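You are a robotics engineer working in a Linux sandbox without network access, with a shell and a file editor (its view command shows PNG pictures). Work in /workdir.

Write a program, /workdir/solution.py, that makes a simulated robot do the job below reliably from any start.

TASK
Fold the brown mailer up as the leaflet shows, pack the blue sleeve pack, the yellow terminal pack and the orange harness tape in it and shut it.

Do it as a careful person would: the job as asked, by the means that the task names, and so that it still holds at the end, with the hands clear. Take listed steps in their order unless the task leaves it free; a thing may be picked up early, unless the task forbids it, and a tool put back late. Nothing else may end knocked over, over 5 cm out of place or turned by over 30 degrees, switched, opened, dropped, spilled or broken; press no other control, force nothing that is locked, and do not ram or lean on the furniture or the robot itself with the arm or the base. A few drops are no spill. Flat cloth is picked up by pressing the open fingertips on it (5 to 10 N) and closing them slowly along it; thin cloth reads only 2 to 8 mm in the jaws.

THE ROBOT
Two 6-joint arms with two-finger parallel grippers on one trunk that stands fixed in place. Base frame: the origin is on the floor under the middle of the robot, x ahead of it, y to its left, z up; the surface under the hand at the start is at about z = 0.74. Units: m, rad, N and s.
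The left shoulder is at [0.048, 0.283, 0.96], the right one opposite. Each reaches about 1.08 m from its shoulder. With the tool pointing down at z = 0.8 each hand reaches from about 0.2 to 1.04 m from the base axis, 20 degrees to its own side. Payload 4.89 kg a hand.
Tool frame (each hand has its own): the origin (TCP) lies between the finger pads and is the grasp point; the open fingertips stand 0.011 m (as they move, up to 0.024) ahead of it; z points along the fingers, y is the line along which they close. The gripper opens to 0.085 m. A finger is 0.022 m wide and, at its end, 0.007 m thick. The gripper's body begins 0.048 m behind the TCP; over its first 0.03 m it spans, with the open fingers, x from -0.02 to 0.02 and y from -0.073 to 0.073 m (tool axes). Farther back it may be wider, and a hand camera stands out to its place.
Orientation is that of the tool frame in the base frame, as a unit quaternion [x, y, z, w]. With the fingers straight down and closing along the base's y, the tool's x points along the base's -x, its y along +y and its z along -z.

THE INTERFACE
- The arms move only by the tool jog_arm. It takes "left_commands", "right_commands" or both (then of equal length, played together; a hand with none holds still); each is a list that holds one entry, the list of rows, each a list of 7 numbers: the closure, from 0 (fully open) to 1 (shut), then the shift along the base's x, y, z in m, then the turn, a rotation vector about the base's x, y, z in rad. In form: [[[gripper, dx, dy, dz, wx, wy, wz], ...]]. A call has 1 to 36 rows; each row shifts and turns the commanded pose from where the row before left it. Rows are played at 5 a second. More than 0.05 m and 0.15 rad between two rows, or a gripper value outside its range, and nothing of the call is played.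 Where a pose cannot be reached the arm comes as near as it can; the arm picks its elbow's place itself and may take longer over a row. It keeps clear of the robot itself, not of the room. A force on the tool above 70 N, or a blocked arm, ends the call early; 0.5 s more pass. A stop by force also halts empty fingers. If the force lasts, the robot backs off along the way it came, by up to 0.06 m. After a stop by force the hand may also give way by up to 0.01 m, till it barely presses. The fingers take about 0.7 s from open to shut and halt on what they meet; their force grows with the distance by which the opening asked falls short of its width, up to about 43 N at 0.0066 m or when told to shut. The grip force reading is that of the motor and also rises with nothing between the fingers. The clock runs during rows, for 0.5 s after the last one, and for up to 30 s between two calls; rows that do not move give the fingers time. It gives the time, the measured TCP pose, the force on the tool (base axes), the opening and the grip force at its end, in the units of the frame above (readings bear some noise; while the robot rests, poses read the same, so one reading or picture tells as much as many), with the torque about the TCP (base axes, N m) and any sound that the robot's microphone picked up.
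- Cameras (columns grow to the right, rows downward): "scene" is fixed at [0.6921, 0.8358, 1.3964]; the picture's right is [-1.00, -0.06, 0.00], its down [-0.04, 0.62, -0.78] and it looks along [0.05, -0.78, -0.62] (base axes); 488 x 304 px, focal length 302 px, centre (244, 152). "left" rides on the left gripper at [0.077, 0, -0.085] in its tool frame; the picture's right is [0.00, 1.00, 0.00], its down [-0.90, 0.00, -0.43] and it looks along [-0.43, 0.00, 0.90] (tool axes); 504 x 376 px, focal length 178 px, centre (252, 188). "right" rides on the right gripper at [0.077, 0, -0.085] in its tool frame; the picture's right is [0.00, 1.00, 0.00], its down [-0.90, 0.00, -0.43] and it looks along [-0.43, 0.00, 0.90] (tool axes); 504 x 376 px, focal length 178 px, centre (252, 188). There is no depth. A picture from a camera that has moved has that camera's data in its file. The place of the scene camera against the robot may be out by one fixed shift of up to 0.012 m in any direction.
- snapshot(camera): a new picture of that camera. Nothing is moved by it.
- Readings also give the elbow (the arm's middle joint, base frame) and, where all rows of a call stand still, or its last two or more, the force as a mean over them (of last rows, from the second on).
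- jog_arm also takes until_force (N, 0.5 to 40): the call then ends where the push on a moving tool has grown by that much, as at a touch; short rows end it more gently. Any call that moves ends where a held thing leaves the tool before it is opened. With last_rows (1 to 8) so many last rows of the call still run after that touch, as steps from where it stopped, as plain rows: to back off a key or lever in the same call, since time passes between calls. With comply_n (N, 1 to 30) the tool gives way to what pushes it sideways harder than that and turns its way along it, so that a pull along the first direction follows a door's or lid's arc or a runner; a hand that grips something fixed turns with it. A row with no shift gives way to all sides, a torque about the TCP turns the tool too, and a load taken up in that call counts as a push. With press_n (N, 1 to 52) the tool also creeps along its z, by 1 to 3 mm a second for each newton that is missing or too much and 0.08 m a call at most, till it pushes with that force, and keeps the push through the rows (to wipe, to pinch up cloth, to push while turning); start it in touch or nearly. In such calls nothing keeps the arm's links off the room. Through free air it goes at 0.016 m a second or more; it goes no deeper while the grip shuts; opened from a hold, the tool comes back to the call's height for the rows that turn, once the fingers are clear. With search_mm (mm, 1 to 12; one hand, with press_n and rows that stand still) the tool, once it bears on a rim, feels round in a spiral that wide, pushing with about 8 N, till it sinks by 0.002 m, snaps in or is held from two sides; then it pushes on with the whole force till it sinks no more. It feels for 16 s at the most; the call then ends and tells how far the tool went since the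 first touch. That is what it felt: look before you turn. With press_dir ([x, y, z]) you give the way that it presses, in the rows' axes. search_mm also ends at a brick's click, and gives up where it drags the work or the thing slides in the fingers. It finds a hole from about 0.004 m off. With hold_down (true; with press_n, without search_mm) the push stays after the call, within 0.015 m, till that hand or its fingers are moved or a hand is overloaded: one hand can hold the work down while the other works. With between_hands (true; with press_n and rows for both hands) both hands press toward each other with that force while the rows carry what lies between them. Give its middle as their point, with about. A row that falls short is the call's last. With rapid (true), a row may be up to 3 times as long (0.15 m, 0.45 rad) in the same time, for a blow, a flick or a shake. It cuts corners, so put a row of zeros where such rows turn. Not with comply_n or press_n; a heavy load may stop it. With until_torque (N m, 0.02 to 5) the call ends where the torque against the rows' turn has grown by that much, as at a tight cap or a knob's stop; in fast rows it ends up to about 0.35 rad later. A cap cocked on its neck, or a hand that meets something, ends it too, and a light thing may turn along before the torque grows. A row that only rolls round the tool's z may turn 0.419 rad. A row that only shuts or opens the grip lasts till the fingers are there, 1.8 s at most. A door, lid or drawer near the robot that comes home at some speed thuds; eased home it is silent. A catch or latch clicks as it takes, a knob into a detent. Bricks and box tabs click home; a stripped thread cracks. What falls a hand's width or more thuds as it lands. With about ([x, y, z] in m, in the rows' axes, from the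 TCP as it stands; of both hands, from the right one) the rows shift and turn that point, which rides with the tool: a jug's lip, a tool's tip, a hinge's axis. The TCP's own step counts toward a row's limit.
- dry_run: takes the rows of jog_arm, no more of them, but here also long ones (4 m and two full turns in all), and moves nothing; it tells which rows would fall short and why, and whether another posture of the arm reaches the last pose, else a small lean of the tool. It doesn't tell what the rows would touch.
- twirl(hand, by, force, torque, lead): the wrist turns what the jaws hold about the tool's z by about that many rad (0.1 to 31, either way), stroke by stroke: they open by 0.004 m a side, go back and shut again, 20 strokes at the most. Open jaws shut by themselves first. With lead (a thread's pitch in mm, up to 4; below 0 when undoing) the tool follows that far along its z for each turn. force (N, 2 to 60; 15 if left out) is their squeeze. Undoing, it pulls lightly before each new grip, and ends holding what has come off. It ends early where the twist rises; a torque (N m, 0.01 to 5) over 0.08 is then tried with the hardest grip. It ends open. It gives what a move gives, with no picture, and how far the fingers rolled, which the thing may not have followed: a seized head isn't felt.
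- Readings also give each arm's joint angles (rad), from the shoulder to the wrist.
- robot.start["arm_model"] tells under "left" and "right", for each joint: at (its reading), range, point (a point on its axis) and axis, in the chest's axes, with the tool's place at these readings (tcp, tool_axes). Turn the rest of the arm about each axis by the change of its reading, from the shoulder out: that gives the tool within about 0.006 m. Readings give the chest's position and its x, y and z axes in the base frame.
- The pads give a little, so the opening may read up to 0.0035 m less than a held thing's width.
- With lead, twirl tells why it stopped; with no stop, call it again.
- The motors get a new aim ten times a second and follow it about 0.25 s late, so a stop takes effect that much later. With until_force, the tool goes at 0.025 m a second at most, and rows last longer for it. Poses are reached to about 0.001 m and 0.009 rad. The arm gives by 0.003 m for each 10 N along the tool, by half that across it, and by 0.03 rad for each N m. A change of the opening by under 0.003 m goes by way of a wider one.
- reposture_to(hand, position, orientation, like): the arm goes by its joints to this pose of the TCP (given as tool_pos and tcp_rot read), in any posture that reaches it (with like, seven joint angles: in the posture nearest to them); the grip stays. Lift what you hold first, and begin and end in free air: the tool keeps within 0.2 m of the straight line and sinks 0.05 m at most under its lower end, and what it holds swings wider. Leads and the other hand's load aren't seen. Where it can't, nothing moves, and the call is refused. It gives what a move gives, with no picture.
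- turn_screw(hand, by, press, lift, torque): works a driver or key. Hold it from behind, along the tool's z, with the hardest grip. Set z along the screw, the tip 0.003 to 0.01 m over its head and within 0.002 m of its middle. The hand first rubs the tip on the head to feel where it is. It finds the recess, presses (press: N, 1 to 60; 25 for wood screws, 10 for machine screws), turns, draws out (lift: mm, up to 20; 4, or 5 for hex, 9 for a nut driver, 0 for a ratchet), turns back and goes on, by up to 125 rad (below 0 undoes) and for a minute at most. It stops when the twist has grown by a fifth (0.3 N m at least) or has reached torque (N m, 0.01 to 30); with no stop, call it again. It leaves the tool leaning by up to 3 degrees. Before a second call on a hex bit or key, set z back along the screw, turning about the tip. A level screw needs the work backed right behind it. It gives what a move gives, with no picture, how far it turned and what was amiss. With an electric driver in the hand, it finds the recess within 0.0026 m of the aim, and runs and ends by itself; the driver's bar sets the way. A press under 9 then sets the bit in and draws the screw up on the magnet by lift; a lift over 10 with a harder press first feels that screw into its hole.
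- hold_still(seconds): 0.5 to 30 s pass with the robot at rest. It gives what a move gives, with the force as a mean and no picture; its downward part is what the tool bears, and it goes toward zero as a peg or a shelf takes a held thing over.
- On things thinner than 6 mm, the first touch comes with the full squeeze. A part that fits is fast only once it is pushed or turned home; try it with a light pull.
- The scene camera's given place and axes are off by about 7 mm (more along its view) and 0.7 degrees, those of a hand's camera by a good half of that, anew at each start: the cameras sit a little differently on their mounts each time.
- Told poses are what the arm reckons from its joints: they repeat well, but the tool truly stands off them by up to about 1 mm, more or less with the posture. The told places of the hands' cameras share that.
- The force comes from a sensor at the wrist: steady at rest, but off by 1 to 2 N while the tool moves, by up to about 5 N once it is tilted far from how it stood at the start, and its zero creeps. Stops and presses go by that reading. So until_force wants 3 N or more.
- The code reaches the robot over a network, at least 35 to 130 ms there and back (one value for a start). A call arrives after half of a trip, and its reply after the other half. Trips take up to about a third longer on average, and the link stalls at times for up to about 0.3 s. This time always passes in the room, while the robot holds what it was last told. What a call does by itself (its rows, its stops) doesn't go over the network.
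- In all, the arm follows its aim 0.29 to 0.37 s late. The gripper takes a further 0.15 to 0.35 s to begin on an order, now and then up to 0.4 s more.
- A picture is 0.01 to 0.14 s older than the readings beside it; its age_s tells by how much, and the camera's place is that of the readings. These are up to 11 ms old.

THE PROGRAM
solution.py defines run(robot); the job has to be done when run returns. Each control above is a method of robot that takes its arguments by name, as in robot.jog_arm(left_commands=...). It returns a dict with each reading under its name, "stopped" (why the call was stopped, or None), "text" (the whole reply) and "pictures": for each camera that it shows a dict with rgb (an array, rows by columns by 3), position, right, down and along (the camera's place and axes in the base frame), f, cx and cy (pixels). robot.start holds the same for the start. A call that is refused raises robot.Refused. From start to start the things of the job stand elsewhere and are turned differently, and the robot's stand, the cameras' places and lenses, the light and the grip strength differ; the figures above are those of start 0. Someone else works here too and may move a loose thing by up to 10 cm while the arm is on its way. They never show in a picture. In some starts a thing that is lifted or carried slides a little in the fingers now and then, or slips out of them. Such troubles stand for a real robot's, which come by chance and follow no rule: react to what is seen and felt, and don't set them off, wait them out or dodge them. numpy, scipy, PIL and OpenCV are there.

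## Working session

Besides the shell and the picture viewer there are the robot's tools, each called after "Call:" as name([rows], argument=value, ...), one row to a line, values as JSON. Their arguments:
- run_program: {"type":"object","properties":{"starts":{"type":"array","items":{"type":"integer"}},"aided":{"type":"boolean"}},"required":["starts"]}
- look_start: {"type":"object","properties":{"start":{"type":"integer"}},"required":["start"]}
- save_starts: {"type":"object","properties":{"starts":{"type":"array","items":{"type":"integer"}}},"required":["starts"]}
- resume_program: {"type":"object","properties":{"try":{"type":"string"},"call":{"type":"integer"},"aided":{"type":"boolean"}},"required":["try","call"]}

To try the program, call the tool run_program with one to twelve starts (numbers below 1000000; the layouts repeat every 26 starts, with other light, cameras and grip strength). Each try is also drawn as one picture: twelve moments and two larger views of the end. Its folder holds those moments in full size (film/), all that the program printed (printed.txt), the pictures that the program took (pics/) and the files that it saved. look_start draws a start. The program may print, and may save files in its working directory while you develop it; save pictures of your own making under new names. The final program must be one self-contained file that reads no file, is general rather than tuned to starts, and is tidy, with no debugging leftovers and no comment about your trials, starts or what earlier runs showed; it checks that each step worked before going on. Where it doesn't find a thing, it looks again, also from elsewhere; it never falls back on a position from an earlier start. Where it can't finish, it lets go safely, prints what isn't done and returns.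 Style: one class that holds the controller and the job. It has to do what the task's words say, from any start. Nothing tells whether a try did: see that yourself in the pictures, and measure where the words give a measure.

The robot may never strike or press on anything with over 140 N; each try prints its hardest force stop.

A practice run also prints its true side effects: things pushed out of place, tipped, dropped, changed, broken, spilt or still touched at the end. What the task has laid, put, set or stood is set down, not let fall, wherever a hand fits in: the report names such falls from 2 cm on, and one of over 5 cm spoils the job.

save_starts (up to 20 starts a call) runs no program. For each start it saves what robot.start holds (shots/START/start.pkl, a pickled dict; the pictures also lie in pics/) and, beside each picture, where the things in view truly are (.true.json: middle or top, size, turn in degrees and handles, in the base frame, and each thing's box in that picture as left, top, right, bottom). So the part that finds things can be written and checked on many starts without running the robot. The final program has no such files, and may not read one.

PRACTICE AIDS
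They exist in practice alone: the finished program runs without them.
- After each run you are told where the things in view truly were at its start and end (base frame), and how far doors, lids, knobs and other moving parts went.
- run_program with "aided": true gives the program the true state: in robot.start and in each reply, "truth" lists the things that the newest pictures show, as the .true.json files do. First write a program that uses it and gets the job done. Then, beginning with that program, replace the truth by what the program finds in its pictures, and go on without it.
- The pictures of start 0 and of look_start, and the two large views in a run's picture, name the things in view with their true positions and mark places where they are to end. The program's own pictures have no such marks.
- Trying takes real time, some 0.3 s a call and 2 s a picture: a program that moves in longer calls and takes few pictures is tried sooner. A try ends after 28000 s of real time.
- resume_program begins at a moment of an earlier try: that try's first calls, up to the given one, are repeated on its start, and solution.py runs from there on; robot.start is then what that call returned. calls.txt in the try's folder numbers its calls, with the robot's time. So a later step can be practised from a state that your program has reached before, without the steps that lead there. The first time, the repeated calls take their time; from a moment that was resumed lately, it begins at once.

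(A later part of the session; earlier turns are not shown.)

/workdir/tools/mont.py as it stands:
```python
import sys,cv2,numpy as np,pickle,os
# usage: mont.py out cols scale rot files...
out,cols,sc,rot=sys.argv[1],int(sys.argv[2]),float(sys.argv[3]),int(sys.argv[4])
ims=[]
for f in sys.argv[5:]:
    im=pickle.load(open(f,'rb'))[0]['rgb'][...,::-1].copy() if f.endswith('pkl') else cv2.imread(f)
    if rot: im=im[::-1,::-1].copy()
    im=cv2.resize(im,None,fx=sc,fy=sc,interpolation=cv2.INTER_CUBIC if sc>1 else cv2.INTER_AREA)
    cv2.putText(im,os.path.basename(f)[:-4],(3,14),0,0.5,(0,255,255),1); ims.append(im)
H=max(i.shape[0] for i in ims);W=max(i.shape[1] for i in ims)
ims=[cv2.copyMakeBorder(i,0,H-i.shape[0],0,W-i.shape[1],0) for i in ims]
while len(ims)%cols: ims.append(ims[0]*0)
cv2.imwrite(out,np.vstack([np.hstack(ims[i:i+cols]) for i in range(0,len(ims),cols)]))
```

View /workdir/v/a.png

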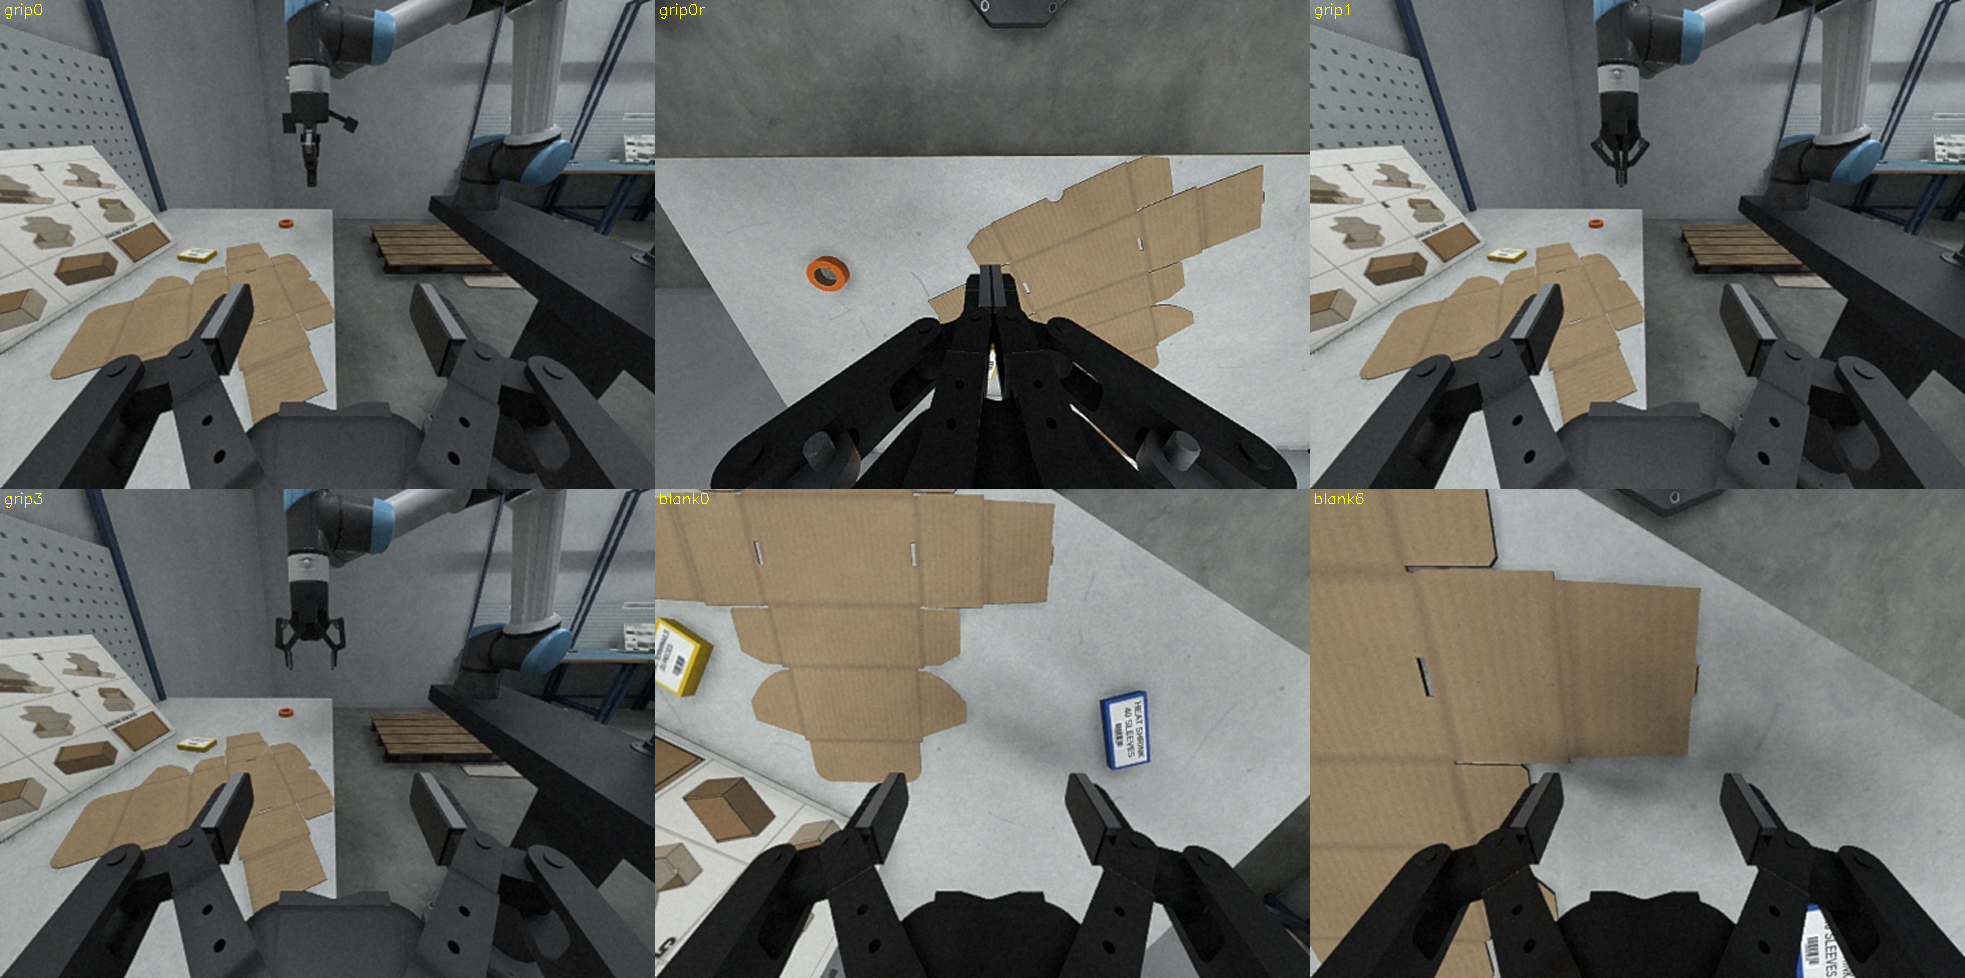

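```bash
cd /workdir; cat > tools/rect.py <<'E'
import json,pickle,numpy as np,cv2
def truth(s):
    T={}
    for c in ['scene','left','right']:
        for t in json.load(open(f'/workdir/shots/{s}/pics/000_{c}.true.json'))['things']: T[t['name']]=t
    return T
REF={'left inner wall':(0,205.8),'right inner wall':(0,-205.8),'left front ear':(-85.5,112.7),'right front ear':(-85.5,-112.7),'left back ear':(85.4,112.7),'right back ear':(85.4,-112.7),'left lid wing':(171.3,108),'right lid wing':(171.3,-108),'left wall top':(0,167.7),'right wall top':(0,-167.7),'left outer wall':(0,128.9),'right outer wall':(0,-128.9),'':(0,0),'front wall':(-86.8,0),'back wall':(86.7,0)}
def boxpose(T):
    A=[];B=[]
    for n,p in REF.items():
        k=('brown mailer '+n).strip()
        if k in T: A.append(complex(*p)/1000);B.append(complex(*T[k]['centre'][:2]))
    A=np.array(A);B=np.array(B); r=np.sum((B-B.mean())*np.conj(A-A.mean())); r/=abs(r); c=B.mean()-r*A.mean()
    return np.array([c.real,c.imag,np.angle(r)])
def proj(p,P):
    d=P-p['position']; z=d@p['along']
    return np.stack([p['cx']+p['f']*(d@p['right'])/z,p['cy']+p['f']*(d@p['down'])/z],-1)
def rect(p,pose,x0,x1,y0,y1,res,z=0.743):
    X,Y=np.meshgrid(np.arange(x0,x1,res),np.arange(y0,y1,res),indexing='ij')
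    c,s=np.cos(pose[2]),np.sin(pose[2])
    P=np.stack([pose[0]+c*X-s*Y,pose[1]+s*X+c*Y,X*0+z],-1)
    uv=proj(p,P).astype(np.float32)-0.5
    return cv2.remap(p['rgb'],uv[...,0],uv[...,1],cv2.INTER_CUBIC)
E
python3 - <<'E'
import sys; sys.path.insert(0,'tools')
from rect import *
pose=boxpose(truth(0)); print(pose)
p=pickle.load(open('runs/003_start0/blank0.pkl','rb'))[0]
im=rect(p,pose,-0.06,0.31,-0.16,0.26,0.0004)[...,::-1].copy()
for x in range(-60,310,20):
    r=int((x+60)/0.4); cv2.line(im,(0,r),(im.shape[1],r),(255,128,0),1); cv2.putText(im,str(x),(0,r),0,0.4,(0,0,255))
for y in range(-160,260,20):
    r=int((y+160)/0.4); cv2.line(im,(r,0),(r,im.shape[0]),(255,128,0),1); cv2.putText(im,str(y),(r,10),0,0.4,(0,0,255))
cv2.imwrite('v/a.png',im)
for s in (9,15,16,20):
    T=truth(s); b=boxpose(T)
    for n in ('tuck flap','lid'):
        t=T['brown mailer '+n]
        f=lambda q:np.round((complex(*q[:2])-complex(*b[:2]))*np.exp(-1j*b[2])*1000,1)
        print(n,f(t['centre']),f(t['pivot']),[f(h) for h in t.get('handles',[])],t['shut_open'])
E
```

```text
[0.7268058  0.02264107 0.44626277]
tuck flap (254-0.3j) (221.8+0.2j) [np.complex128(278.2+0.2j)] [90.0, 0.0]
lid (172.6-0.1j) (122.6+0.2j) [] [90.0, 0.0]
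tuck flap (253.7+0.6j) (221.9+0.1j) [np.complex128(277.9+0.4j)] [90.0, 0.0]
lid (172.7+0j) (122.1+0.3j) [] [90.0, 0.0]
tuck flap (254+0.4j) (221.8+0.3j) [np.complex128(278.2+0.4j)] [90.0, 0.0]
lid (172.5+0.7j) (122.8+0.2j) [] [90.0, 0.0]
tuck flap (253.9-0.3j) (222+0.5j) [np.complex128(278.3+0.4j)] [90.0, 0.0]
lid (172.3-0.2j) (122.4+0.5j) [] [90.0, 0.0]
```

View /workdir/v/a.png

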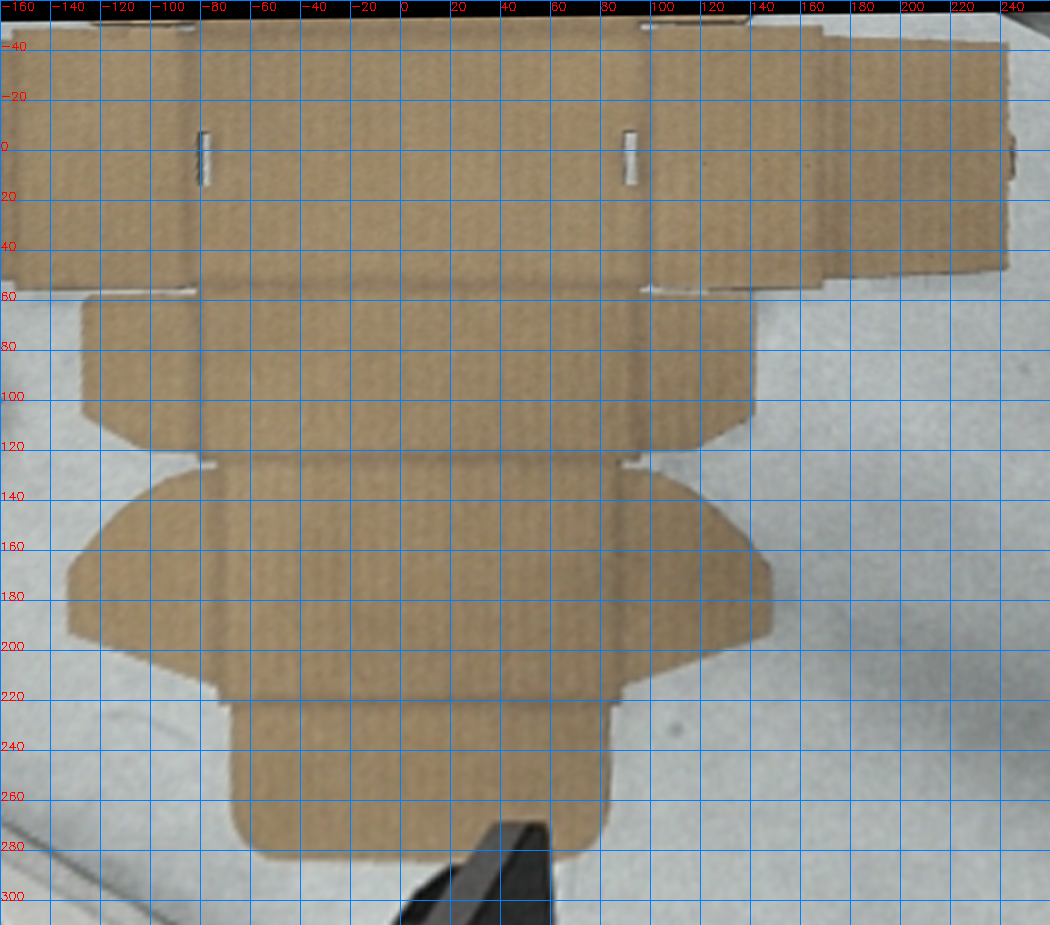

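```bash
cd /workdir; cat > tools/base.py <<'E'
import numpy as np, cv2, pickle, json
from scipy.spatial.transform import Rotation as Rot, Slerp
np.set_printoptions(precision=1,suppress=True,linewidth=200)
rad=np.radians
def frame(z, x):
    z=np.array(z,float); z/=np.linalg.norm(z); x=np.array(x,float); x-=z*(x@z); x/=np.linalg.norm(x)
    return np.column_stack([x,np.cross(z,x),z])
def rx(a): return Rot.from_euler('x',a,degrees=True).as_matrix()
def ry(a): return Rot.from_euler('y',a,degrees=True).as_matrix()
def rz(a): return Rot.from_euler('z',a,degrees=True).as_matrix()
DOWN=frame([0,0,-1],[-1,0,0])
REF={'left inner wall':(0,205.8),'right inner wall':(0,-205.8),'left front ear':(-85.5,112.7),'right front ear':(-85.5,-112.7),'left back ear':(85.4,112.7),'right back ear':(85.4,-112.7),'left lid wing':(171.3,108),'right lid wing':(171.3,-108),'left wall top':(0,167.7),'right wall top':(0,-167.7),'left outer wall':(0,128.9),'right outer wall':(0,-128.9),'':(0,0),'front wall':(-86.8,0),'back wall':(86.7,0)}
def boxpose(T):
    A=[];B=[]
    for n,p in REF.items():
        k=('brown mailer '+n).strip()
        if k in T: A.append(complex(*p)/1000);B.append(complex(*T[k]['centre'][:2]))
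    A=np.array(A);B=np.array(B); r=np.sum((B-B.mean())*np.conj(A-A.mean())); r/=abs(r); c=B.mean()-r*A.mean()
    return np.array([c.real,c.imag,np.angle(r)])
def reach(g):
    return 11-44+np.sqrt(57.5**2-(37-42.7*g)**2)
HANDS=('left','right')
class Base:
    """waypoints: (tip mm in box frame, R in box frame, closure)"""
    def __init__(s,robot,pose=None):
        s.r=robot; s.last=robot.start; s.n=0
        s.g={h:float(np.clip(1-s.last[h+'_grip_width']/0.085,0,1)) for h in HANDS}
        s.cmd={h:s.pose(h) for h in HANDS}
        s.setbox(boxpose(s.T()) if pose is None else pose)
    def setbox(s,b):
        s.box=b; s.o=np.array([b[0],b[1],0.74]); s.B=rz(np.degrees(b[2])); print('box',[round(float(a),4) for a in b])
    def T(s,r=None):
        t=(r or s.last)['truth']
        return {a['name']:a for a in (t['things'] if isinstance(t,dict) else t)}
    def pose(s,h):
        return np.array(s.last[h+'_tool_pos']),Rot.from_quat(s.last[h+'_tcp_rot']).as_matrix()
    def tip(s,h):
        p,R=s.pose(h); return s.B.T@((p-s.o)*1000+R[:,2]*reach(1-s.last[h+'_grip_width']/0.085))
    def F(s,h): return s.B.T@np.array(s.last[h+'_force'])
    def rows(s,h,wps,v,w):
        p,R=s.cmd[h]; g=s.g[h]; out=[]
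        for wp in wps:
            if len(wp)>2: g=wp[2]
            Q=s.B@wp[1]; q=s.o+(s.B@np.array(wp[0],float)-Q[:,2]*reach(g))/1000
            rv=Rot.from_matrix(Q@R.T).as_rotvec()
            n=max(1,int(np.ceil(max(np.linalg.norm(q-p)*1000/v,np.linalg.norm(rv)/w))))
            out+=[[g,*((q-p)/n),*(rv/n)]]*n
            p,R=q,Q
        s.cmd[h]=(p,R); s.g[h]=g
        return out
    def go(s,left=None,right=None,v=40,w=0.13,say=None,**kw):
        rows={h:s.rows(h,wp,v,w) for h,wp in (('left',left),('right',right)) if wp}
        n=max(len(r) for r in rows.values())
        for h in rows: rows[h]+= [[s.g[h],0,0,0,0,0,0]]*(n-len(rows[h]))
        for i in range(0,n,36):
            s.last=s.r.jog_arm(**{h+'_commands':[[[float(a) for a in x] for x in r[i:i+36]]] for h,r in rows.items()},**kw); s.n+=1
            extra=s.last['text'].split('chest axes')[1].split('\n')[1:]
            if extra: print('   >>',' | '.join(extra)[:300])
            for k in s.last:
                if 'sound' in k or 'heard' in k: print('   >>',k,s.last[k])
            if s.last['stopped']: break
        for h in rows:
            if s.last['stopped'] or 'press_n' in kw or np.linalg.norm(s.pose(h)[0]-s.cmd[h][0])>0.012:
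                if not kw: print('resync',h,(s.pose(h)[0]-s.cmd[h][0])*1000)
                s.cmd[h]=s.pose(h)
        if say: s.say(say)
        return s.last
    def sync(s,h): s.cmd[h]=s.pose(h)
    def say(s,msg,r=None):
        T=s.T(r)
        ab=lambda n:''.join(w[0] for w in n.split()[2:])
        m=T.get('brown mailer')
        print(f'[{s.n}] {msg}: L',s.tip('left'),s.F('left'),'R',s.tip('right'),s.F('right'),'|',' '.join(f"{ab(n)}={t['now']:.0f}" for n,t in sorted(T.items()) if abs(t.get('now',0))>0.9),'|',(s.B.T@(np.array(m['centre'])-s.o)*1000).round(0) if m else '',(m['yaw'],m['tilt']) if m else '')
    def snap(s,c,name):
        r=s.r.snapshot(camera=c); s.n+=1; pickle.dump((r['pictures'][c],{k:v for k,v in s.last.items() if k!='pictures'},r.get('truth')),open(name+'.pkl','wb'))
        s.say(name,r)
        return r
E
cat tools/base.py > solution.py; cat >> solution.py <<'E'
def run(robot):
    b=Base(robot)
    H=rx(25)@rz(-90)@DOWN
    b.go(right=[([10,-40,60],H,1),([10,-40,15],H,1)],left=[([25,255,60],DOWN,1),([25,255,10],DOWN,1)],say='above')
    b.go(right=[([10,-40,3+4.6-4],H,1)],left=[([25,252,0.8],DOWN,1)],v=4,say='down')
    b.snap('scene','s0')
    b.go(left=[([25,235,0.8],DOWN,1)],v=1.5,until_force=3,say='touch')
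    b.snap('right','r0')
    y0=b.tip('left')[1]
    Lr=145
    arc=lambda a:([25,y0-Lr*(1-np.cos(rad(a))),0.8+Lr*np.sin(rad(a))],DOWN,1)
    b.go(left=[arc(0)]*4,press_n=4,press_dir=list(b.B@[0,-1,0]),say='press')
    b.go(left=[arc(a) for a in range(1,7)],press_n=4,press_dir=list(b.B@[0,-1,0]),say='6deg')
    b.snap('right','r1')
    b.go(left=[arc(a) for a in range(8,22,2)],press_n=4,press_dir=list(b.B@[0,-1,0]),say='20deg')
    b.snap('right','r2')
    b.go(left=[arc(a) for a in range(22,52,2)],press_n=3,press_dir=list(b.B@[0,-1,0]),say='50deg')
    b.snap('right','r3')
    b.go(left=[([25,280,130],DOWN)],v=10,say='released'); b.sync('left')
    b.snap('scene','s1')
    # front wall
    Q=ry(-15)@rz(90)@DOWN
    b.go(left=[([-140,150,130],Q),([-140,50,50],Q),([-140,50,10],Q)])
    b.go(left=[([-135,50,2.3],Q,0.5)],v=4,say='front')
    Q=rz(90)@DOWN
    b.go(left=[([-135,50,10],Q,1),([-135,50,10],Q,1),([-135,50,10],Q,1),([-135,50,0.8],Q,1)],v=4,say='front')
    b.go(left=[([-120,50,0.8],Q,1)],v=1.5,until_force=3,say='touch')
    x0=b.tip('left')[0]; Lr=70.5
    arc=lambda a:([x0+Lr*(1-np.cos(rad(a))),50,0.8+Lr*np.sin(rad(a))],Q,1)
    b.go(left=[arc(0)]*3+[arc(a) for a in range(2,22,2)],press_n=4,press_dir=list(b.B@[1,0,0]),say='20deg')
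    b.snap('right','r4')
    b.go(left=[arc(a) for a in range(23,60,3)],press_n=3,press_dir=list(b.B@[1,0,0]),say='59deg')
    b.snap('right','r5')
    b.go(left=[([-150,50,70],Q)],v=10,say='released'); b.sync('left')
    b.snap('right','r6')
    Q=ry(-35)@rz(90)@DOWN
    for a in (60,90,110,130):
        x=-51.5-40/np.tan(rad(a))-1.5/np.sin(rad(a))-6
        b.go(left=[([-130,50,25],Q),([-110,50,8],Q),([x,50,37],Q)],v=8,say='push %d'%a)
        b.go(left=[([-130,50,25],Q)],v=10,say='released')
    b.last=robot.hold_still(seconds=10); b.say('10s')
    b.snap('right','r7')
    b.go(left=[([-150,50,150],Q)],right=[([10,-60,150],H,1)])
E
```

```text
(no output)
```

Call:
run_program(starts=[18], aided=true)

```text
start 18: the program ran to its end; ended at 76 s after 35 calls; force stops 0; side effects: none; picture: runs/004_start18/film.png
truly, at the start (base frame, m): brown mailer middle [0.73, -0.014, 0.741], turned -90.0 degrees; blue sleeve pack middle [0.973, 0.308, 0.748], turned 7.0 degrees; brown mailer inside top [0.734, -0.014, 0.743], turned -90.0 degrees; yellow terminal pack middle [0.853, -0.217, 0.748], turned 128.0 degrees; orange harness tape middle [0.625, -0.249, 0.748], turned -116.0 degrees; brown mailer right front ear middle [0.643, -0.126, 0.741], turned to -0.0 degrees (shut 90.0, open 0.0); brown mailer left front ear middle [0.645, 0.1, 0.741], turned to -0.0 degrees (shut 90.0, open 0.0); brown mailer right inner wall middle [0.728, -0.219, 0.741], turned to -0.0 degrees (shut 90.0, open 0.0); brown mailer right wall top middle [0.729, -0.181, 0.741], turned to -0.0 degrees (shut 90.0, open 0.0); brown mailer right outer wall middle [0.729, -0.143, 0.741], turned to -0.0 degrees (shut 90.0, open 0.0); brown mailer left inner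 wall middle [0.731, 0.192, 0.741], turned to -0.0 degrees (shut 90.0, open 0.0); brown mailer left wall top middle [0.731, 0.154, 0.741], turned to -0.0 degrees (shut 90.0, open 0.0); brown mailer left outer wall middle [0.731, 0.115, 0.741], turned to -0.0 degrees (shut 90.0, open 0.0); brown mailer front wall middle [0.643, -0.013, 0.741], turned to 0.0 degrees (shut 90.0, open 0.0); brown mailer right back ear middle [0.814, -0.127, 0.741], turned to 0.0 degrees (shut 90.0, open 0.0)
truly, at the end (base frame, m): brown mailer middle [0.732, -0.018, 0.741], turned -91.0 degrees; blue sleeve pack middle [0.973, 0.308, 0.748], turned 7.0 degrees; brown mailer inside top [0.736, -0.018, 0.743], turned -91.0 degrees; yellow terminal pack middle [0.853, -0.217, 0.748], turned 128.0 degrees; orange harness tape middle [0.625, -0.249, 0.748], turned -116.0 degrees; brown mailer right outer wall middle [0.731, -0.147, 0.741], turned to 0.0 degrees (shut 90.0, open 0.0); brown mailer front wall middle [0.646, -0.018, 0.742], turned to 0.0 degrees (shut 90.0, open 0.0); brown mailer left front ear middle [0.648, 0.095, 0.742], turned to 0.1 degrees (shut 90.0, open 0.0); brown mailer right back ear middle [0.817, -0.132, 0.742], turned to 0.0 degrees (shut 90.0, open 0.0); brown mailer right wall top middle [0.731, -0.186, 0.742], turned to 0.0 degrees (shut 90.0, open 0.0); brown mailer right front ear middle [0.646, -0.13, 0.742], turned to 0.0 degrees (shut 90.0, open 0.0); brown mailer back wall middle [0.82, -0.019, 0.741], turned to 0.0 degrees (shut 90.0, open 0.0); brown mailer right inner wall middle [0.731, -0.224, 0.742], turned to -0.0 degrees (shut 90.0, open 0.0); brown mailer right lid wing middle [0.903, -0.128, 0.742], turned to 0.0 degrees (shut 90.0, open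 0.0); brown mailer left outer wall middle [0.734, 0.111, 0.742], turned to 0.0 degrees (shut 90.0, open 0.0); brown mailer lid middle [0.905, -0.02, 0.741], turned to -0.0 degrees (shut 90.0, open 0.0)
truly, parts that move: brown mailer right front ear turns from 90 (shut) to 0 (open) degrees: -0 at the start, -0 to -0 on the way, 0 at the end; brown mailer left front ear turns from 90 (shut) to 0 (open) degrees: -0 at the start, -0 to 0.1 on the way, 0.1 at the end; brown mailer right inner wall turns from 90 (shut) to 0 (open) degrees: -0 at the start, -0 to -0 on the way, -0 at the end; brown mailer right wall top turns from 90 (shut) to 0 (open) degrees: -0 at the start, -0 to -0 on the way, 0 at the end; brown mailer right outer wall turns from 90 (shut) to 0 (open) degrees: -0 at the start, -0 to -0 on the way, 0 at the end; brown mailer left inner wall turns from 90 (shut) to 0 (open) degrees: -0 at the start, -0 to -0 on the way, -0 at the end; brown mailer left wall top turns from 90 (shut) to 0 (open) degrees: -0 at the start, -0 to 0.1 on the way, 0 at the end; brown mailer left outer wall turns from 90 (shut) to 0 (open) degrees: -0 at the start, -0 to 0.3 on the way, 0 at the end
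0, 0)
[16] front: L [-135.7   49.8    4.2] [-1.9  0.1  6.8] R [  9.7 -39.8   7.2] [-0.5 -1.   0.7] |  | [ 0. -4.  1.] (-90.0, 0)
[17] front: L [-135.1   49.7    0.4] [ 0.1 -0.1  0.1] R [  9.7 -39.8   7.2] [-1.1 -0.7  1.1] |  | [ 0. -4.  1.] (-90.0, 0)
   >> stopped in row 8 (left hand): the force on the tool changed by as much as was asked; the commanded pose now lies on the row's line, as far along as the tool got
[18] touch: L [-126.2   50.     1.8] [1.2 0.  2.9] R [  9.7 -39.9   7.2] [-0.8 -1.   0. ] |  | [ 1. -4.  1.] (-90.0, 0)
[19] 20deg: L [-109.7   49.7   23. ] [ 0.1 -0.1  0.1] R [  9.7 -39.8   7.2] [-1.4 -1.4  0.9] |  | [ 2. -4.  2.] (-91.0, 0)
[20] r4: L [-109.7   49.7   23. ] [ 0.1 -0.1  0.1] R [  9.7 -39.8   7.2] [-1.4 -1.4  0.9] |  | [ 2. -4.  2.] (-91.0, 0)
[21] 59deg: L [-81.4  50.8  61.8] [-0.1 -0.2 -0.1] R [  9.8 -39.8   7.2] [-0.9 -1.7  0.5] |  | [ 2. -4.  1.] (-91.0, 0)
[22] r5: L [-81.4  50.8  61.8] [-0.1 -0.2 -0.1] R [  9.8 -39.8   7.2] [-0.9 -1.7  0.5] |  | [ 2. -4.  1.] (-91.0, 0)
[23] released: L [-150.3   50.5   70.2] [ 0.1 -0.5  0.1] R [  9.8 -39.8   7.2] [-1.  -1.9  0.6] |  | [ 2. -4.  1.] (-91.0, 0)
[24] r6: L [-150.3   50.5   70.2] [ 0.1 -0.5  0.1] R [  9.8 -39.8   7.2] [-1.  -1.9  0.6] |  | [ 2. -4.  1.] (-91.0, 0)
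[25] push 60: L [-81.9  50.   36.6] [-0.1 -1.3 -0.1] R [  9.8 -39.8   7.2] [-1.1 -1.6  1.1] |  | [ 2. -4.  1.] (-91.0, 0)
[26] released: L [-130.1   49.9   24.6] [ 0.4 -1.6  0.5] R [  9.8 -39.8   7.2] [-1.3 -1.9  1.8] |  | [ 2. -4.  1.] (-91.0, 0)
[27] push 90: L [-58.1  50.9  36.3] [ 0.  -1.6  0.2] R [  9.8 -39.8   7.2] [-1.3 -1.3  1.2] |  | [ 2. -4.  1.] (-91.0, 0)
[28] released: L [-129.9   51.2   24.1] [ 0.1 -1.3  0.3] R [  9.8 -39.8   7.2] [-1.3 -0.8  0.7] |  | [ 2. -4.  1.] (-91.0, 0)
[29] push 110: L [-44.2  50.2  35.8] [-0.1 -1.2  0.3] R [  9.7 -39.8   7.2] [-1.1 -1.3  1.2] |  | [ 2. -4.  1.] (-91.0, 0)
[30] released: L [-129.2   50.9   23.9] [ 0.3 -1.4  0.2] R [  9.8 -39.8   7.2] [-1.1 -1.1  1.1] |  | [ 2. -4.  1.] (-91.0, 0)
[31] push 130: L [-26.1  50.2  36. ] [ 0.1 -1.3  0.1] R [  9.7 -39.8   7.2] [-1.3 -1.2  1.3] |  | [ 2. -4.  1.] (-91.0, 0)
[32] released: L [-129.9   51.2   23.2] [ 0.5 -1.2  0.1] R [  9.8 -39.8   7.2] [-0.5 -1.3  0.7] |  | [ 2. -4.  1.] (-91.0, 0)
[32] 10s: L [-129.9   51.    23.3] [ 0.2 -1.1  0. ] R [  9.8 -39.8   7.2] [-0.8 -1.1  0.8] |  | [ 2. -4.  1.] (-91.0, 0)
[33] r7: L [-129.9   51.    23.3] [ 0.2 -1.1  0. ] R [  9.8 -39.8   7.2] [-0.8 -1.1  0.8] |  | [ 2. -4.  1.] (-91.0, 0)
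```

```bash
cd /workdir; d=$(ls -d runs/* | tail -1); cat $d/printed.txt; cd $d;  python3 ../../tools/mont.py ../../v/a.png 4 0.9 0 r?.pkl
```

```text
box [0.7297, -0.0137, -0.0074]
[1] above: L [ 25.  255.8  10.1] [ 0.1 -0.3  0. ] R [  9.9 -39.3  15.4] [-0.4 -0.8  0.4] |  | [ 0. -0.  1.] (-90.0, 0)
[2] down: L [ 24.5 252.5   1.2] [-0.1 -0.3  0.3] R [  9.7 -39.7   6.9] [-2.2 -1.3  7. ] |  | [ 0. -0.  1.] (-90.0, 0)
[3] s0: L [ 24.5 252.5   1.2] [-0.1 -0.3  0.3] R [  9.7 -39.7   6.9] [-2.2 -1.3  7. ] |  | [ 0. -0.  1.] (-90.0, 0)
   >> stopped in row 8 (left hand): the force on the tool changed by as much as was asked; the commanded pose now lies on the row's line, as far along as the tool got
[4] touch: L [ 24.5 244.8   1. ] [-0.   0.3 -0.3] R [  9.8 -40.    7.1] [-0.6 -2.   1.7] |  | [ 0. -0.  1.] (-90.0, 0)
[5] r0: L [ 24.5 244.8   1. ] [-0.   0.3 -0.3] R [  9.8 -40.    7.1] [-0.6 -2.   1.7] |  | [ 0. -0.  1.] (-90.0, 0)
[6] press: L [ 25.4 241.3   0.4] [0.1 0.8 0.4] R [  9.7 -39.9   7.2] [-1.4 -1.3  1. ] |  | [ 0. -4.  1.] (-90.0, 0)
[7] 6deg: L [ 24.9 236.2  16. ] [-0.2 -0.2 -0.1] R [  9.8 -39.8   7.2] [-1.1 -1.2  1.1] |  | [ 0. -4.  1.] (-90.0, 0)
[8] r1: L [ 24.9 236.2  16. ] [-0.2 -0.2 -0.1] R [  9.8 -39.8   7.2] [-1.1 -1.2  1.1] |  | [ 0. -4.  1.] (-90.0, 0)
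[9] 20deg: L [ 24.8 226.9  50.7] [ 0.3  0.1 -0.3] R [  9.8 -39.8   7.2] [-0.9 -0.9  0.7] |  | [ 0. -4.  1.] (-90.0, 0)
[10] r2: L [ 24.8 226.9  50.7] [ 0.3  0.1 -0.3] R [  9.8 -39.8   7.2] [-0.9 -0.9  0.7] |  | [ 0. -4.  1.] (-90.0, 0)
[11] 50deg: L [ 25.2 178.8 111.7] [-0.1 -0.2  0.1] R [  9.8 -39.8   7.2] [-1.3 -1.3  1. ] |  | [ 0. -4.  1.] (-90.0, 0)
[12] r3: L [ 25.2 178.8 111.7] [-0.1 -0.2  0.1] R [  9.8 -39.8   7.2] [-1.3 -1.3  1. ] |  | [ 0. -4.  1.] (-90.0, 0)
[13] released: L [ 25.8 280.  130.5] [ 0.  -0.5 -0.2] R [  9.8 -39.8   7.2] [-1.1 -1.3  1.3] |  | [ 0. -4.  1.] (-90.0, 0)
[14] s1: L [ 25.8 280.  130.5] [ 0.  -0.5 -0.2] R [  9.8 -39.8   7.2] [-1.1 -1.3  1.3] |  | [ 0. -4.  1.] (-90.0, 0)
[16] front: L [-135.7   49.8    4.2] [-1.9  0.1  6.8] R [  9.7 -39.8   7.2] [-0.5 -1.   0.7] |  | [ 0. -4.  1.] (-90.0, 0)
[17] front: L [-135.1   49.7    0.4] [ 0.1 -0.1  0.1] R [  9.7 -39.8   7.2] [-1.1 -0.7  1.1] |  | [ 0. -4.  1.] (-90.0, 0)
   >> stopped in row 8 (left hand): the force on the tool changed by as much as was asked; the commanded pose now lies on the row's line, as far along as the tool got
[18] touch: L [-126.2   50.     1.8] [1.2 0.  2.9] R [  9.7 -39.9   7.2] [-0.8 -1.   0. ] |  | [ 1. -4.  1.] (-90.0, 0)
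[19] 20deg: L [-109.7   49.7   23. ] [ 0.1 -0.1  0.1] R [  9.7 -39.8   7.2] [-1.4 -1.4  0.9] |  | [ 2. -4.  2.] (-91.0, 0)
[20] r4: L [-109.7   49.7   23. ] [ 0.1 -0.1  0.1] R [  9.7 -39.8   7.2] [-1.4 -1.4  0.9] |  | [ 2. -4.  2.] (-91.0, 0)
[21] 59deg: L [-81.4  50.8  61.8] [-0.1 -0.2 -0.1] R [  9.8 -39.8   7.2] [-0.9 -1.7  0.5] |  | [ 2. -4.  1.] (-91.0, 0)
[22] r5: L [-81.4  50.8  61.8] [-0.1 -0.2 -0.1] R [  9.8 -39.8   7.2] [-0.9 -1.7  0.5] |  | [ 2. -4.  1.] (-91.0, 0)
[23] released: L [-150.3   50.5   70.2] [ 0.1 -0.5  0.1] R [  9.8 -39.8   7.2] [-1.  -1.9  0.6] |  | [ 2. -4.  1.] (-91.0, 0)
[24] r6: L [-150.3   50.5   70.2] [ 0.1 -0.5  0.1] R [  9.8 -39.8   7.2] [-1.  -1.9  0.6] |  | [ 2. -4.  1.] (-91.0, 0)
[25] push 60: L [-81.9  50.   36.6] [-0.1 -1.3 -0.1] R [  9.8 -39.8   7.2] [-1.1 -1.6  1.1] |  | [ 2. -4.  1.] (-91.0, 0)
[26] released: L [-130.1   49.9   24.6] [ 0.4 -1.6  0.5] R [  9.8 -39.8   7.2] [-1.3 -1.9  1.8] |  | [ 2. -4.  1.] (-91.0, 0)
[27] push 90: L [-58.1  50.9  36.3] [ 0.  -1.6  0.2] R [  9.8 -39.8   7.2] [-1.3 -1.3  1.2] |  | [ 2. -4.  1.] (-91.0, 0)
[28] released: L [-129.9   51.2   24.1] [ 0.1 -1.3  0.3] R [  9.8 -39.8   7.2] [-1.3 -0.8  0.7] |  | [ 2. -4.  1.] (-91.0, 0)
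[29] push 110: L [-44.2  50.2  35.8] [-0.1 -1.2  0.3] R [  9.7 -39.8   7.2] [-1.1 -1.3  1.2] |  | [ 2. -4.  1.] (-91.0, 0)
[30] released: L [-129.2   50.9   23.9] [ 0.3 -1.4  0.2] R [  9.8 -39.8   7.2] [-1.1 -1.1  1.1] |  | [ 2. -4.  1.] (-91.0, 0)
[31] push 130: L [-26.1  50.2  36. ] [ 0.1 -1.3  0.1] R [  9.7 -39.8   7.2] [-1.3 -1.2  1.3] |  | [ 2. -4.  1.] (-91.0, 0)
[32] released: L [-129.9   51.2   23.2] [ 0.5 -1.2  0.1] R [  9.8 -39.8   7.2] [-0.5 -1.3  0.7] |  | [ 2. -4.  1.] (-91.0, 0)
[32] 10s: L [-129.9   51.    23.3] [ 0.2 -1.1  0. ] R [  9.8 -39.8   7.2] [-0.8 -1.1  0.8] |  | [ 2. -4.  1.] (-91.0, 0)
[33] r7: L [-129.9   51.    23.3] [ 0.2 -1.1  0. ] R [  9.8 -39.8   7.2] [-0.8 -1.1  0.8] |  | [ 2. -4.  1.] (-91.0, 0)
```

```bash
cd /workdir; python3 - <<'E'
s=open('tools/base.py').read()
s=s.replace("rad=np.radians","rad=np.radians\nimport builtins\ndef print(*a):\n    with open('log.txt','a') as f: builtins.print(*a,file=f)")
s=s.replace("' | '.join(extra)[:300]","' | '.join(extra).replace('the force on the tool changed by as much as was asked; the commanded pose now lies on the row\\'s line, as far along as the tool got','touch')[:300]")
open('tools/base.py','w').write(s)
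t=open('solution.py').read(); t=t[t.index('def run(robot)'):]
t=t.replace("""3+4.6-4],H,1)],left=[([25,252,0.8],DOWN,1)],v=4,say='down')
    b.snap('scene','s0')""","""3+4.6],H,1)],left=[([25,252,0.8],DOWN,1)],v=4,say='down')
    b.go(right=[([10,-40,3+4.6],H,1)]*6,press_n=20,press_dir=[0,0,-1],hold_down=True,say='hold')""")
open('solution.py','w').write(s+t)
E
```

```text
(no output)
```

Call:
run_program(starts=[18], aided=true)

```text
start 18: the program ran to its end; ended at 78 s after 35 calls; force stops 0; side effects: none; picture: runs/005_start18/film.png
truly, at the start (base frame, m): brown mailer middle [0.73, -0.014, 0.741], turned -90.0 degrees; blue sleeve pack middle [0.973, 0.308, 0.748], turned 7.0 degrees; brown mailer inside top [0.734, -0.014, 0.743], turned -90.0 degrees; yellow terminal pack middle [0.853, -0.217, 0.748], turned 128.0 degrees; orange harness tape middle [0.625, -0.249, 0.748], turned -116.0 degrees; brown mailer right front ear middle [0.643, -0.126, 0.741], turned to -0.0 degrees (shut 90.0, open 0.0); brown mailer left front ear middle [0.645, 0.1, 0.741], turned to -0.0 degrees (shut 90.0, open 0.0); brown mailer right inner wall middle [0.728, -0.219, 0.741], turned to -0.0 degrees (shut 90.0, open 0.0); brown mailer right wall top middle [0.729, -0.181, 0.741], turned to -0.0 degrees (shut 90.0, open 0.0); brown mailer right outer wall middle [0.729, -0.143, 0.741], turned to -0.0 degrees (shut 90.0, open 0.0); brown mailer left inner wall middle [0.731, 0.192, 0.741], turned to -0.0 degrees (shut 90.0, open 0.0); brown mailer left wall top middle [0.731, 0.154, 0.741], turned to -0.0 degrees (shut 90.0, open 0.0); brown mailer left outer wall middle [0.731, 0.115, 0.741], turned to -0.0 degrees (shut 90.0, open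 0.0); brown mailer front wall middle [0.643, -0.013, 0.741], turned to 0.0 degrees (shut 90.0, open 0.0); brown mailer right back ear middle [0.814, -0.127, 0.741], turned to 0.0 degrees (shut 90.0, open 0.0)
truly, at the end (base frame, m): brown mailer middle [0.73, -0.014, 0.741], turned -90.0 degrees; blue sleeve pack middle [0.973, 0.308, 0.748], turned 7.0 degrees; brown mailer inside top [0.734, -0.014, 0.743], turned -90.0 degrees; yellow terminal pack middle [0.853, -0.217, 0.748], turned 128.0 degrees; orange harness tape middle [0.625, -0.249, 0.748], turned -116.0 degrees; brown mailer right outer wall middle [0.729, -0.143, 0.742], turned to 0.0 degrees (shut 90.0, open 0.0); brown mailer right back ear middle [0.815, -0.128, 0.742], turned to 0.0 degrees (shut 90.0, open 0.0); brown mailer right wall top middle [0.729, -0.182, 0.742], turned to -0.0 degrees (shut 90.0, open 0.0); brown mailer front wall middle [0.643, -0.014, 0.742], turned to 0.0 degrees (shut 90.0, open 0.0); brown mailer right front ear middle [0.644, -0.126, 0.742], turned to 0.0 degrees (shut 90.0, open 0.0); brown mailer back wall middle [0.817, -0.015, 0.741], turned to -0.0 degrees (shut 90.0, open 0.0); brown mailer left front ear middle [0.645, 0.099, 0.742], turned to -0.0 degrees (shut 90.0, open 0.0); brown mailer right inner wall middle [0.729, -0.22, 0.742], turned to -0.0 degrees (shut 90.0, open 0.0); brown mailer right lid wing middle [0.901, -0.124, 0.742], turned to 0.0 degrees (shut 90.0, open 0.0); brown mailer lid middle [0.903, -0.016, 0.741], turned to 0.0 degrees (shut 90.0, open 0.0); brown mailer left outer wall middle [0.731, 0.115, 0.742], turned to 0.1 degrees (shut 90.0, open 0.0)
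truly, parts that move: brown mailer right front ear turns from 90 (shut) to 0 (open) degrees: -0 at the start, -0 to -0 on the way, 0 at the end; brown mailer left front ear turns from 90 (shut) to 0 (open) degrees: -0 at the start, -0 to -0 on the way, -0 at the end; brown mailer right inner wall turns from 90 (shut) to 0 (open) degrees: -0 at the start, -0 to -0 on the way, -0 at the end; brown mailer right wall top turns from 90 (shut) to 0 (open) degrees: -0 at the start, -0 to -0 on the way, -0 at the end; brown mailer right outer wall turns from 90 (shut) to 0 (open) degrees: -0 at the start, -0 to -0 on the way, 0 at the end; brown mailer left inner wall turns from 90 (shut) to 0 (open) degrees: -0 at the start, -0 to 2.6 on the way, 0.3 at the end; brown mailer left wall top turns from 90 (shut) to 0 (open) degrees: -0 at the start, -0 to 2.8 on the way, 0.3 at the end; brown mailer left outer wall turns from 90 (shut) to 0 (open) degrees: -0 at the start, -0 to 2.8 on the way, 0.1 at the end
```

```bash
cd /workdir; d=$(ls -d runs/* | tail -1); cat $d/log.txt; cd $d;  python3 ../../tools/mont.py ../../v/a.png 4 0.9 0 r?.pkl
```

```text
box [0.7297, -0.0137, -0.0074]
[1] above: L [ 24.8 255.5  10.3] [ 0.1 -0.3  0.2] R [ 10.2 -39.6  15.8] [-0.9 -0.9  0.6] |  | [ 0. -0.  1.] (-90.0, 0)
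[2] down: L [ 24.7 252.6   0.9] [-0.1 -0.2  0.4] R [ 10.2 -39.9   7.6] [-0.7 -1.1  0.5] |  | [ 0. -0.  1.] (-90.0, 0)
[3] hold: L [ 24.3 252.7   1.3] [ 0.5 -0.1  0.5] R [ 10.3 -39.8   6.6] [-7.  -2.1 20.8] |  | [ 0. -0.  1.] (-90.0, 0)
   >> stopped in row 9 (left hand): touch
[4] touch: L [ 24.3 244.8   1.3] [0.3 1.4 0.7] R [ 10.3 -39.8   6.6] [-6.7 -2.  20.9] |  | [ 0. -0.  1.] (-90.0, 0)
[5] r0: L [ 24.3 244.8   1.3] [0.3 1.4 0.7] R [ 10.3 -39.8   6.6] [-6.7 -2.  20.9] |  | [ 0. -0.  1.] (-90.0, 0)
[6] press: L [ 25.  244.8   1.1] [0.2 3.5 0. ] R [ 10.5 -39.8   6.6] [-6.1 -2.2 20.8] |  | [ 0. -0.  1.] (-90.0, 0)
[7] 6deg: L [ 25.2 244.1  14.8] [ 1.3  2.6 -0.8] R [ 10.5 -39.8   6.6] [-6.1 -2.  20.6] | liw=3 low=3 lwt=3 | [ 0. -0.  1.] (-90.0, 0)
[8] r1: L [ 25.2 244.1  14.8] [ 1.3  2.6 -0.8] R [ 10.5 -39.8   6.6] [-6.1 -2.  20.6] | liw=3 low=3 lwt=3 | [ 0. -0.  1.] (-90.0, 0)
[9] 20deg: L [ 24.7 234.1  51.3] [ 0.   0.  -0.1] R [ 10.6 -39.9   6.6] [-5.7 -2.  20.3] |  | [ 0. -0.  1.] (-90.0, 0)
[10] r2: L [ 24.7 234.1  51.3] [ 0.   0.  -0.1] R [ 10.6 -39.9   6.6] [-5.7 -2.  20.3] |  | [ 0. -0.  1.] (-90.0, 0)
[11] 50deg: L [ 25.6 178.6 112. ] [-0.1 -0.7 -0.2] R [ 10.6 -39.9   6.6] [-5.7 -1.9 20.4] |  | [ 0. -0.  1.] (-90.0, 0)
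[12] r3: L [ 25.6 178.6 112. ] [-0.1 -0.7 -0.2] R [ 10.6 -39.9   6.6] [-5.7 -1.9 20.4] |  | [ 0. -0.  1.] (-90.0, 0)
[13] released: L [ 24.8 280.2 129.2] [ 0.2 -0.7  0. ] R [ 10.8 -39.9   6.6] [-3.4 -1.6 19. ] |  | [ 0. -0.  1.] (-90.0, 0)
[14] s1: L [ 24.8 280.2 129.2] [ 0.2 -0.7  0. ] R [ 10.8 -39.9   6.6] [-3.4 -1.6 19. ] |  | [ 0. -0.  1.] (-90.0, 0)
[16] front: L [-135.8   50.6    4.7] [-2.1  1.2  7. ] R [ 10.8 -39.9   6.6] [-3.3 -0.4 19.9] |  | [ 0. -0.  1.] (-90.0, 0)
[17] front: L [-134.6   50.6   -0.1] [-0.2 -0.5  0.6] R [ 10.7 -39.8   6.6] [-3.9 -1.  20.6] |  | [ 0. -0.  1.] (-90.0, 0)
   >> stopped in row 8 (left hand): touch
[18] touch: L [-126.7   50.4    2.2] [ 1.5 -0.2  2.1] R [ 10.7 -39.8   6.6] [-3.7 -1.1 20.1] |  | [ 0. -0.  1.] (-90.0, 0)
[19] 20deg: L [-112.    50.2   22.8] [ 0.3 -0.2 -0.4] R [ 10.7 -39.8   6.6] [-3.2 -1.  20.1] |  | [ 0. -0.  1.] (-90.0, 0)
[20] r4: L [-112.    50.2   22.8] [ 0.3 -0.2 -0.4] R [ 10.7 -39.8   6.6] [-3.2 -1.  20.1] |  | [ 0. -0.  1.] (-90.0, 0)
[21] 59deg: L [-81.6  50.2  61.6] [-0.3 -0.5 -0.3] R [ 10.8 -39.9   6.6] [-3.4 -1.7 20.2] |  | [ 0. -0.  1.] (-90.0, 0)
[22] r5: L [-81.6  50.2  61.6] [-0.3 -0.5 -0.3] R [ 10.8 -39.9   6.6] [-3.4 -1.7 20.2] |  | [ 0. -0.  1.] (-90.0, 0)
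[23] released: L [-149.8   49.7   70.1] [ 0.1 -0.4 -0.7] R [ 10.8 -39.9   6.6] [-3.1 -1.3 19.7] |  | [ 0. -0.  1.] (-90.0, 0)
[24] r6: L [-149.8   49.7   70.1] [ 0.1 -0.4 -0.7] R [ 10.8 -39.9   6.6] [-3.1 -1.3 19.7] |  | [ 0. -0.  1.] (-90.0, 0)
[25] push 60: L [-83.1  49.5  36.6] [-0.2 -1.4 -0.1] R [ 10.9 -39.9   6.6] [-3.4 -1.2 20.1] |  | [ 0. -0.  1.] (-90.0, 0)
[26] released: L [-130.8   50.5   24.5] [ 0.6 -1.4  0. ] R [ 10.9 -39.9   6.6] [-3.3 -1.3 20.2] |  | [ 0. -0.  1.] (-90.0, 0)
[27] push 90: L [-59.   50.5  35.8] [ 0.  -1.5  0.1] R [ 10.9 -39.9   6.6] [-3.6 -0.5 20.4] |  | [ 0. -0.  1.] (-90.0, 0)
[28] released: L [-130.2   50.8   23.7] [ 0.3 -1.3  0. ] R [ 10.9 -39.9   6.6] [-3.4 -1.1 20.6] |  | [ 0. -0.  1.] (-90.0, 0)
[29] push 110: L [-44.4  50.6  35.6] [-0.5 -1.8  0.2] R [ 10.9 -39.9   6.6] [-3.2 -0.6 20.2] |  | [ 0. -0.  1.] (-90.0, 0)
[30] released: L [-130.    51.3   23.7] [ 0.4 -1.   0. ] R [ 10.9 -39.9   6.6] [-3.1 -0.8 20.3] |  | [ 0. -0.  1.] (-90.0, 0)
[31] push 130: L [-26.3  50.7  34.9] [ 0.1 -1.2  0. ] R [ 11.1 -39.8   6.7] [-3.4 -0.8 20.7] |  | [ 0. -0.  1.] (-90.0, 0)
[32] released: L [-130.9   51.2   23. ] [ 0.3 -1.3  0.3] R [ 11.1 -39.8   6.7] [-2.6 -1.  19.9] |  | [ 0. -0.  1.] (-90.0, 0)
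[32] 10s: L [-130.9   51.    22.9] [ 0.6 -1.   0.2] R [ 11.1 -39.8   6.7] [-2.6 -1.1 20. ] |  | [ 0. -0.  1.] (-90.0, 0)
[33] r7: L [-130.9   51.    22.9] [ 0.6 -1.   0.2] R [ 11.1 -39.8   6.7] [-2.6 -1.1 20. ] |  | [ 0. -0.  1.] (-90.0, 0)
```

```bash
cd /workdir; cat tools/base.py > solution.py; cat >> solution.py <<'E'
def run(robot):
    b=Base(robot)
    H=rx(20)@DOWN
    b.go(right=[([10,-40,60],H,1),([10,-40,15],H,1)],left=[([25,255,60],DOWN,1),([25,255,10],DOWN,1)],say='above')
    b.go(right=[([10,-40,3+3],H,1)],left=[([25,252,0.5],DOWN,1)],v=4,say='down')
    b.go(right=[([10,-40,3+3],H,1)]*6,press_n=25,press_dir=[0,0,-1],hold_down=True,say='hold')
    b.go(left=[([25,235,0.5],DOWN,1)],v=1.5,until_force=3,say='touch')
    y0=b.tip('left')[1]; z0=b.tip('left')[2]
    Lr=145
    arc=lambda a:([25,y0-Lr*(1-np.cos(rad(a))),z0+Lr*np.sin(rad(a))],DOWN,1)
    def press(a0,a1,n,f):
        rows=[[1,*(b.B@(np.array(arc(a0+(a1-a0)*(i+1)/n)[0])-arc(a0+(a1-a0)*i/n)[0])/1000),0,0,0] for i in range(n)]+[[1,0,0,0,0,0,0]]*3
        b.last=robot.jog_arm(left_commands=[[[float(x) for x in r] for r in rows]],press_n=f,press_dir=list(b.B@[0,-np.cos(rad(a0)),-np.sin(rad(a0))])); b.n+=1; b.sync('left'); b.say('%d deg'%a1)
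        print(b.last['text'].split('chest axes')[1].split('\n')[1:])
    press(0,0,3,9)
    for a0,a1 in ((0,3),(3,6),(6,9),(9,12),(12,16),(16,22),(22,30),(30,40)): press(a0,a1,5,9 if a1<20 else 5)
    b.snap('scene','s0')
    b.go(left=[([25,280,100],DOWN)],v=10,say='released')
    b.go(left=[([-100,280,130],DOWN)],right=[([10,-40,40],H,1),([0,0,40],DOWN,0),([0,0,40],DOWN,0),([0,0,40],DOWN,0),([0,0,10],DOWN,0)])
    b.go(right=[([0,0,4],DOWN,0)]*8,press_n=12,say='press')
    b.go(right=[([-75,0,b.tip('right')[2]],DOWN,0)],v=8,press_n=12,say='dragged')
    b.snap('scene','s1')
    m=b.T()['brown mailer']['centre']
    b.setbox([m[0],m[1],b.box[2]])
    b.go(right=[([0,0,40],DOWN,0),([20,-50,40],H,1),([20,-50,40],H,1),([20,-50,40],H,1),([20,-50,12],H,1)])
    b.go(right=[([20,-50,6],H,1)]*8,press_n=25,press_dir=[0,0,-1],hold_down=True,say='hold')
    Q=ry(-50)@DOWN
    Q=rz(-35)@ry(-50)@rz(180)@DOWN
    b.go(left=[([-170,150,130],rz(-60)@DOWN),([-170,150,130],rz(-120)@DOWN),([-170,100,100],rz(-170)@DOWN)])
    Q=ry(-50)@rz(-170)@DOWN
    b.go(left=[([-170,50,60],Q),([-150,50,-10],Q)],say='under')
    b.snap('scene','s2')
    for x,z in ((-125,-12),(-118,-10),(-115,-7),(-115,-4),(-115,-1),(-114,3),(-112,8),(-108,12)):
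        b.go(left=[([x,50,z],Q)]*4,v=4,say='lift')
    b.go(left=[([-135,50,0],Q)]*3,v=8,say='released')
    b.go(left=[([-125,50,-12],Q),([-115,50,-7],Q),([-108,50,12],Q)],v=8)
    for a in (60,90,110,130):
        x=-51.5-40/np.tan(rad(a))-1.5/np.sin(rad(a))-7
        b.go(left=[([x,50,33],Q)]*4,v=8,say='push %d'%a)
        b.go(left=[([-115,50,12],Q)]*3,v=10,say='released')
    b.last=robot.hold_still(seconds=10); b.say('10s')
    b.last=robot.hold_still(seconds=20); b.say('30s')
    b.snap('right','r7')
    b.go(left=[([-150,50,150],Q)],right=[([10,-60,150],H,1)])
E
```

```text
(no output)
```

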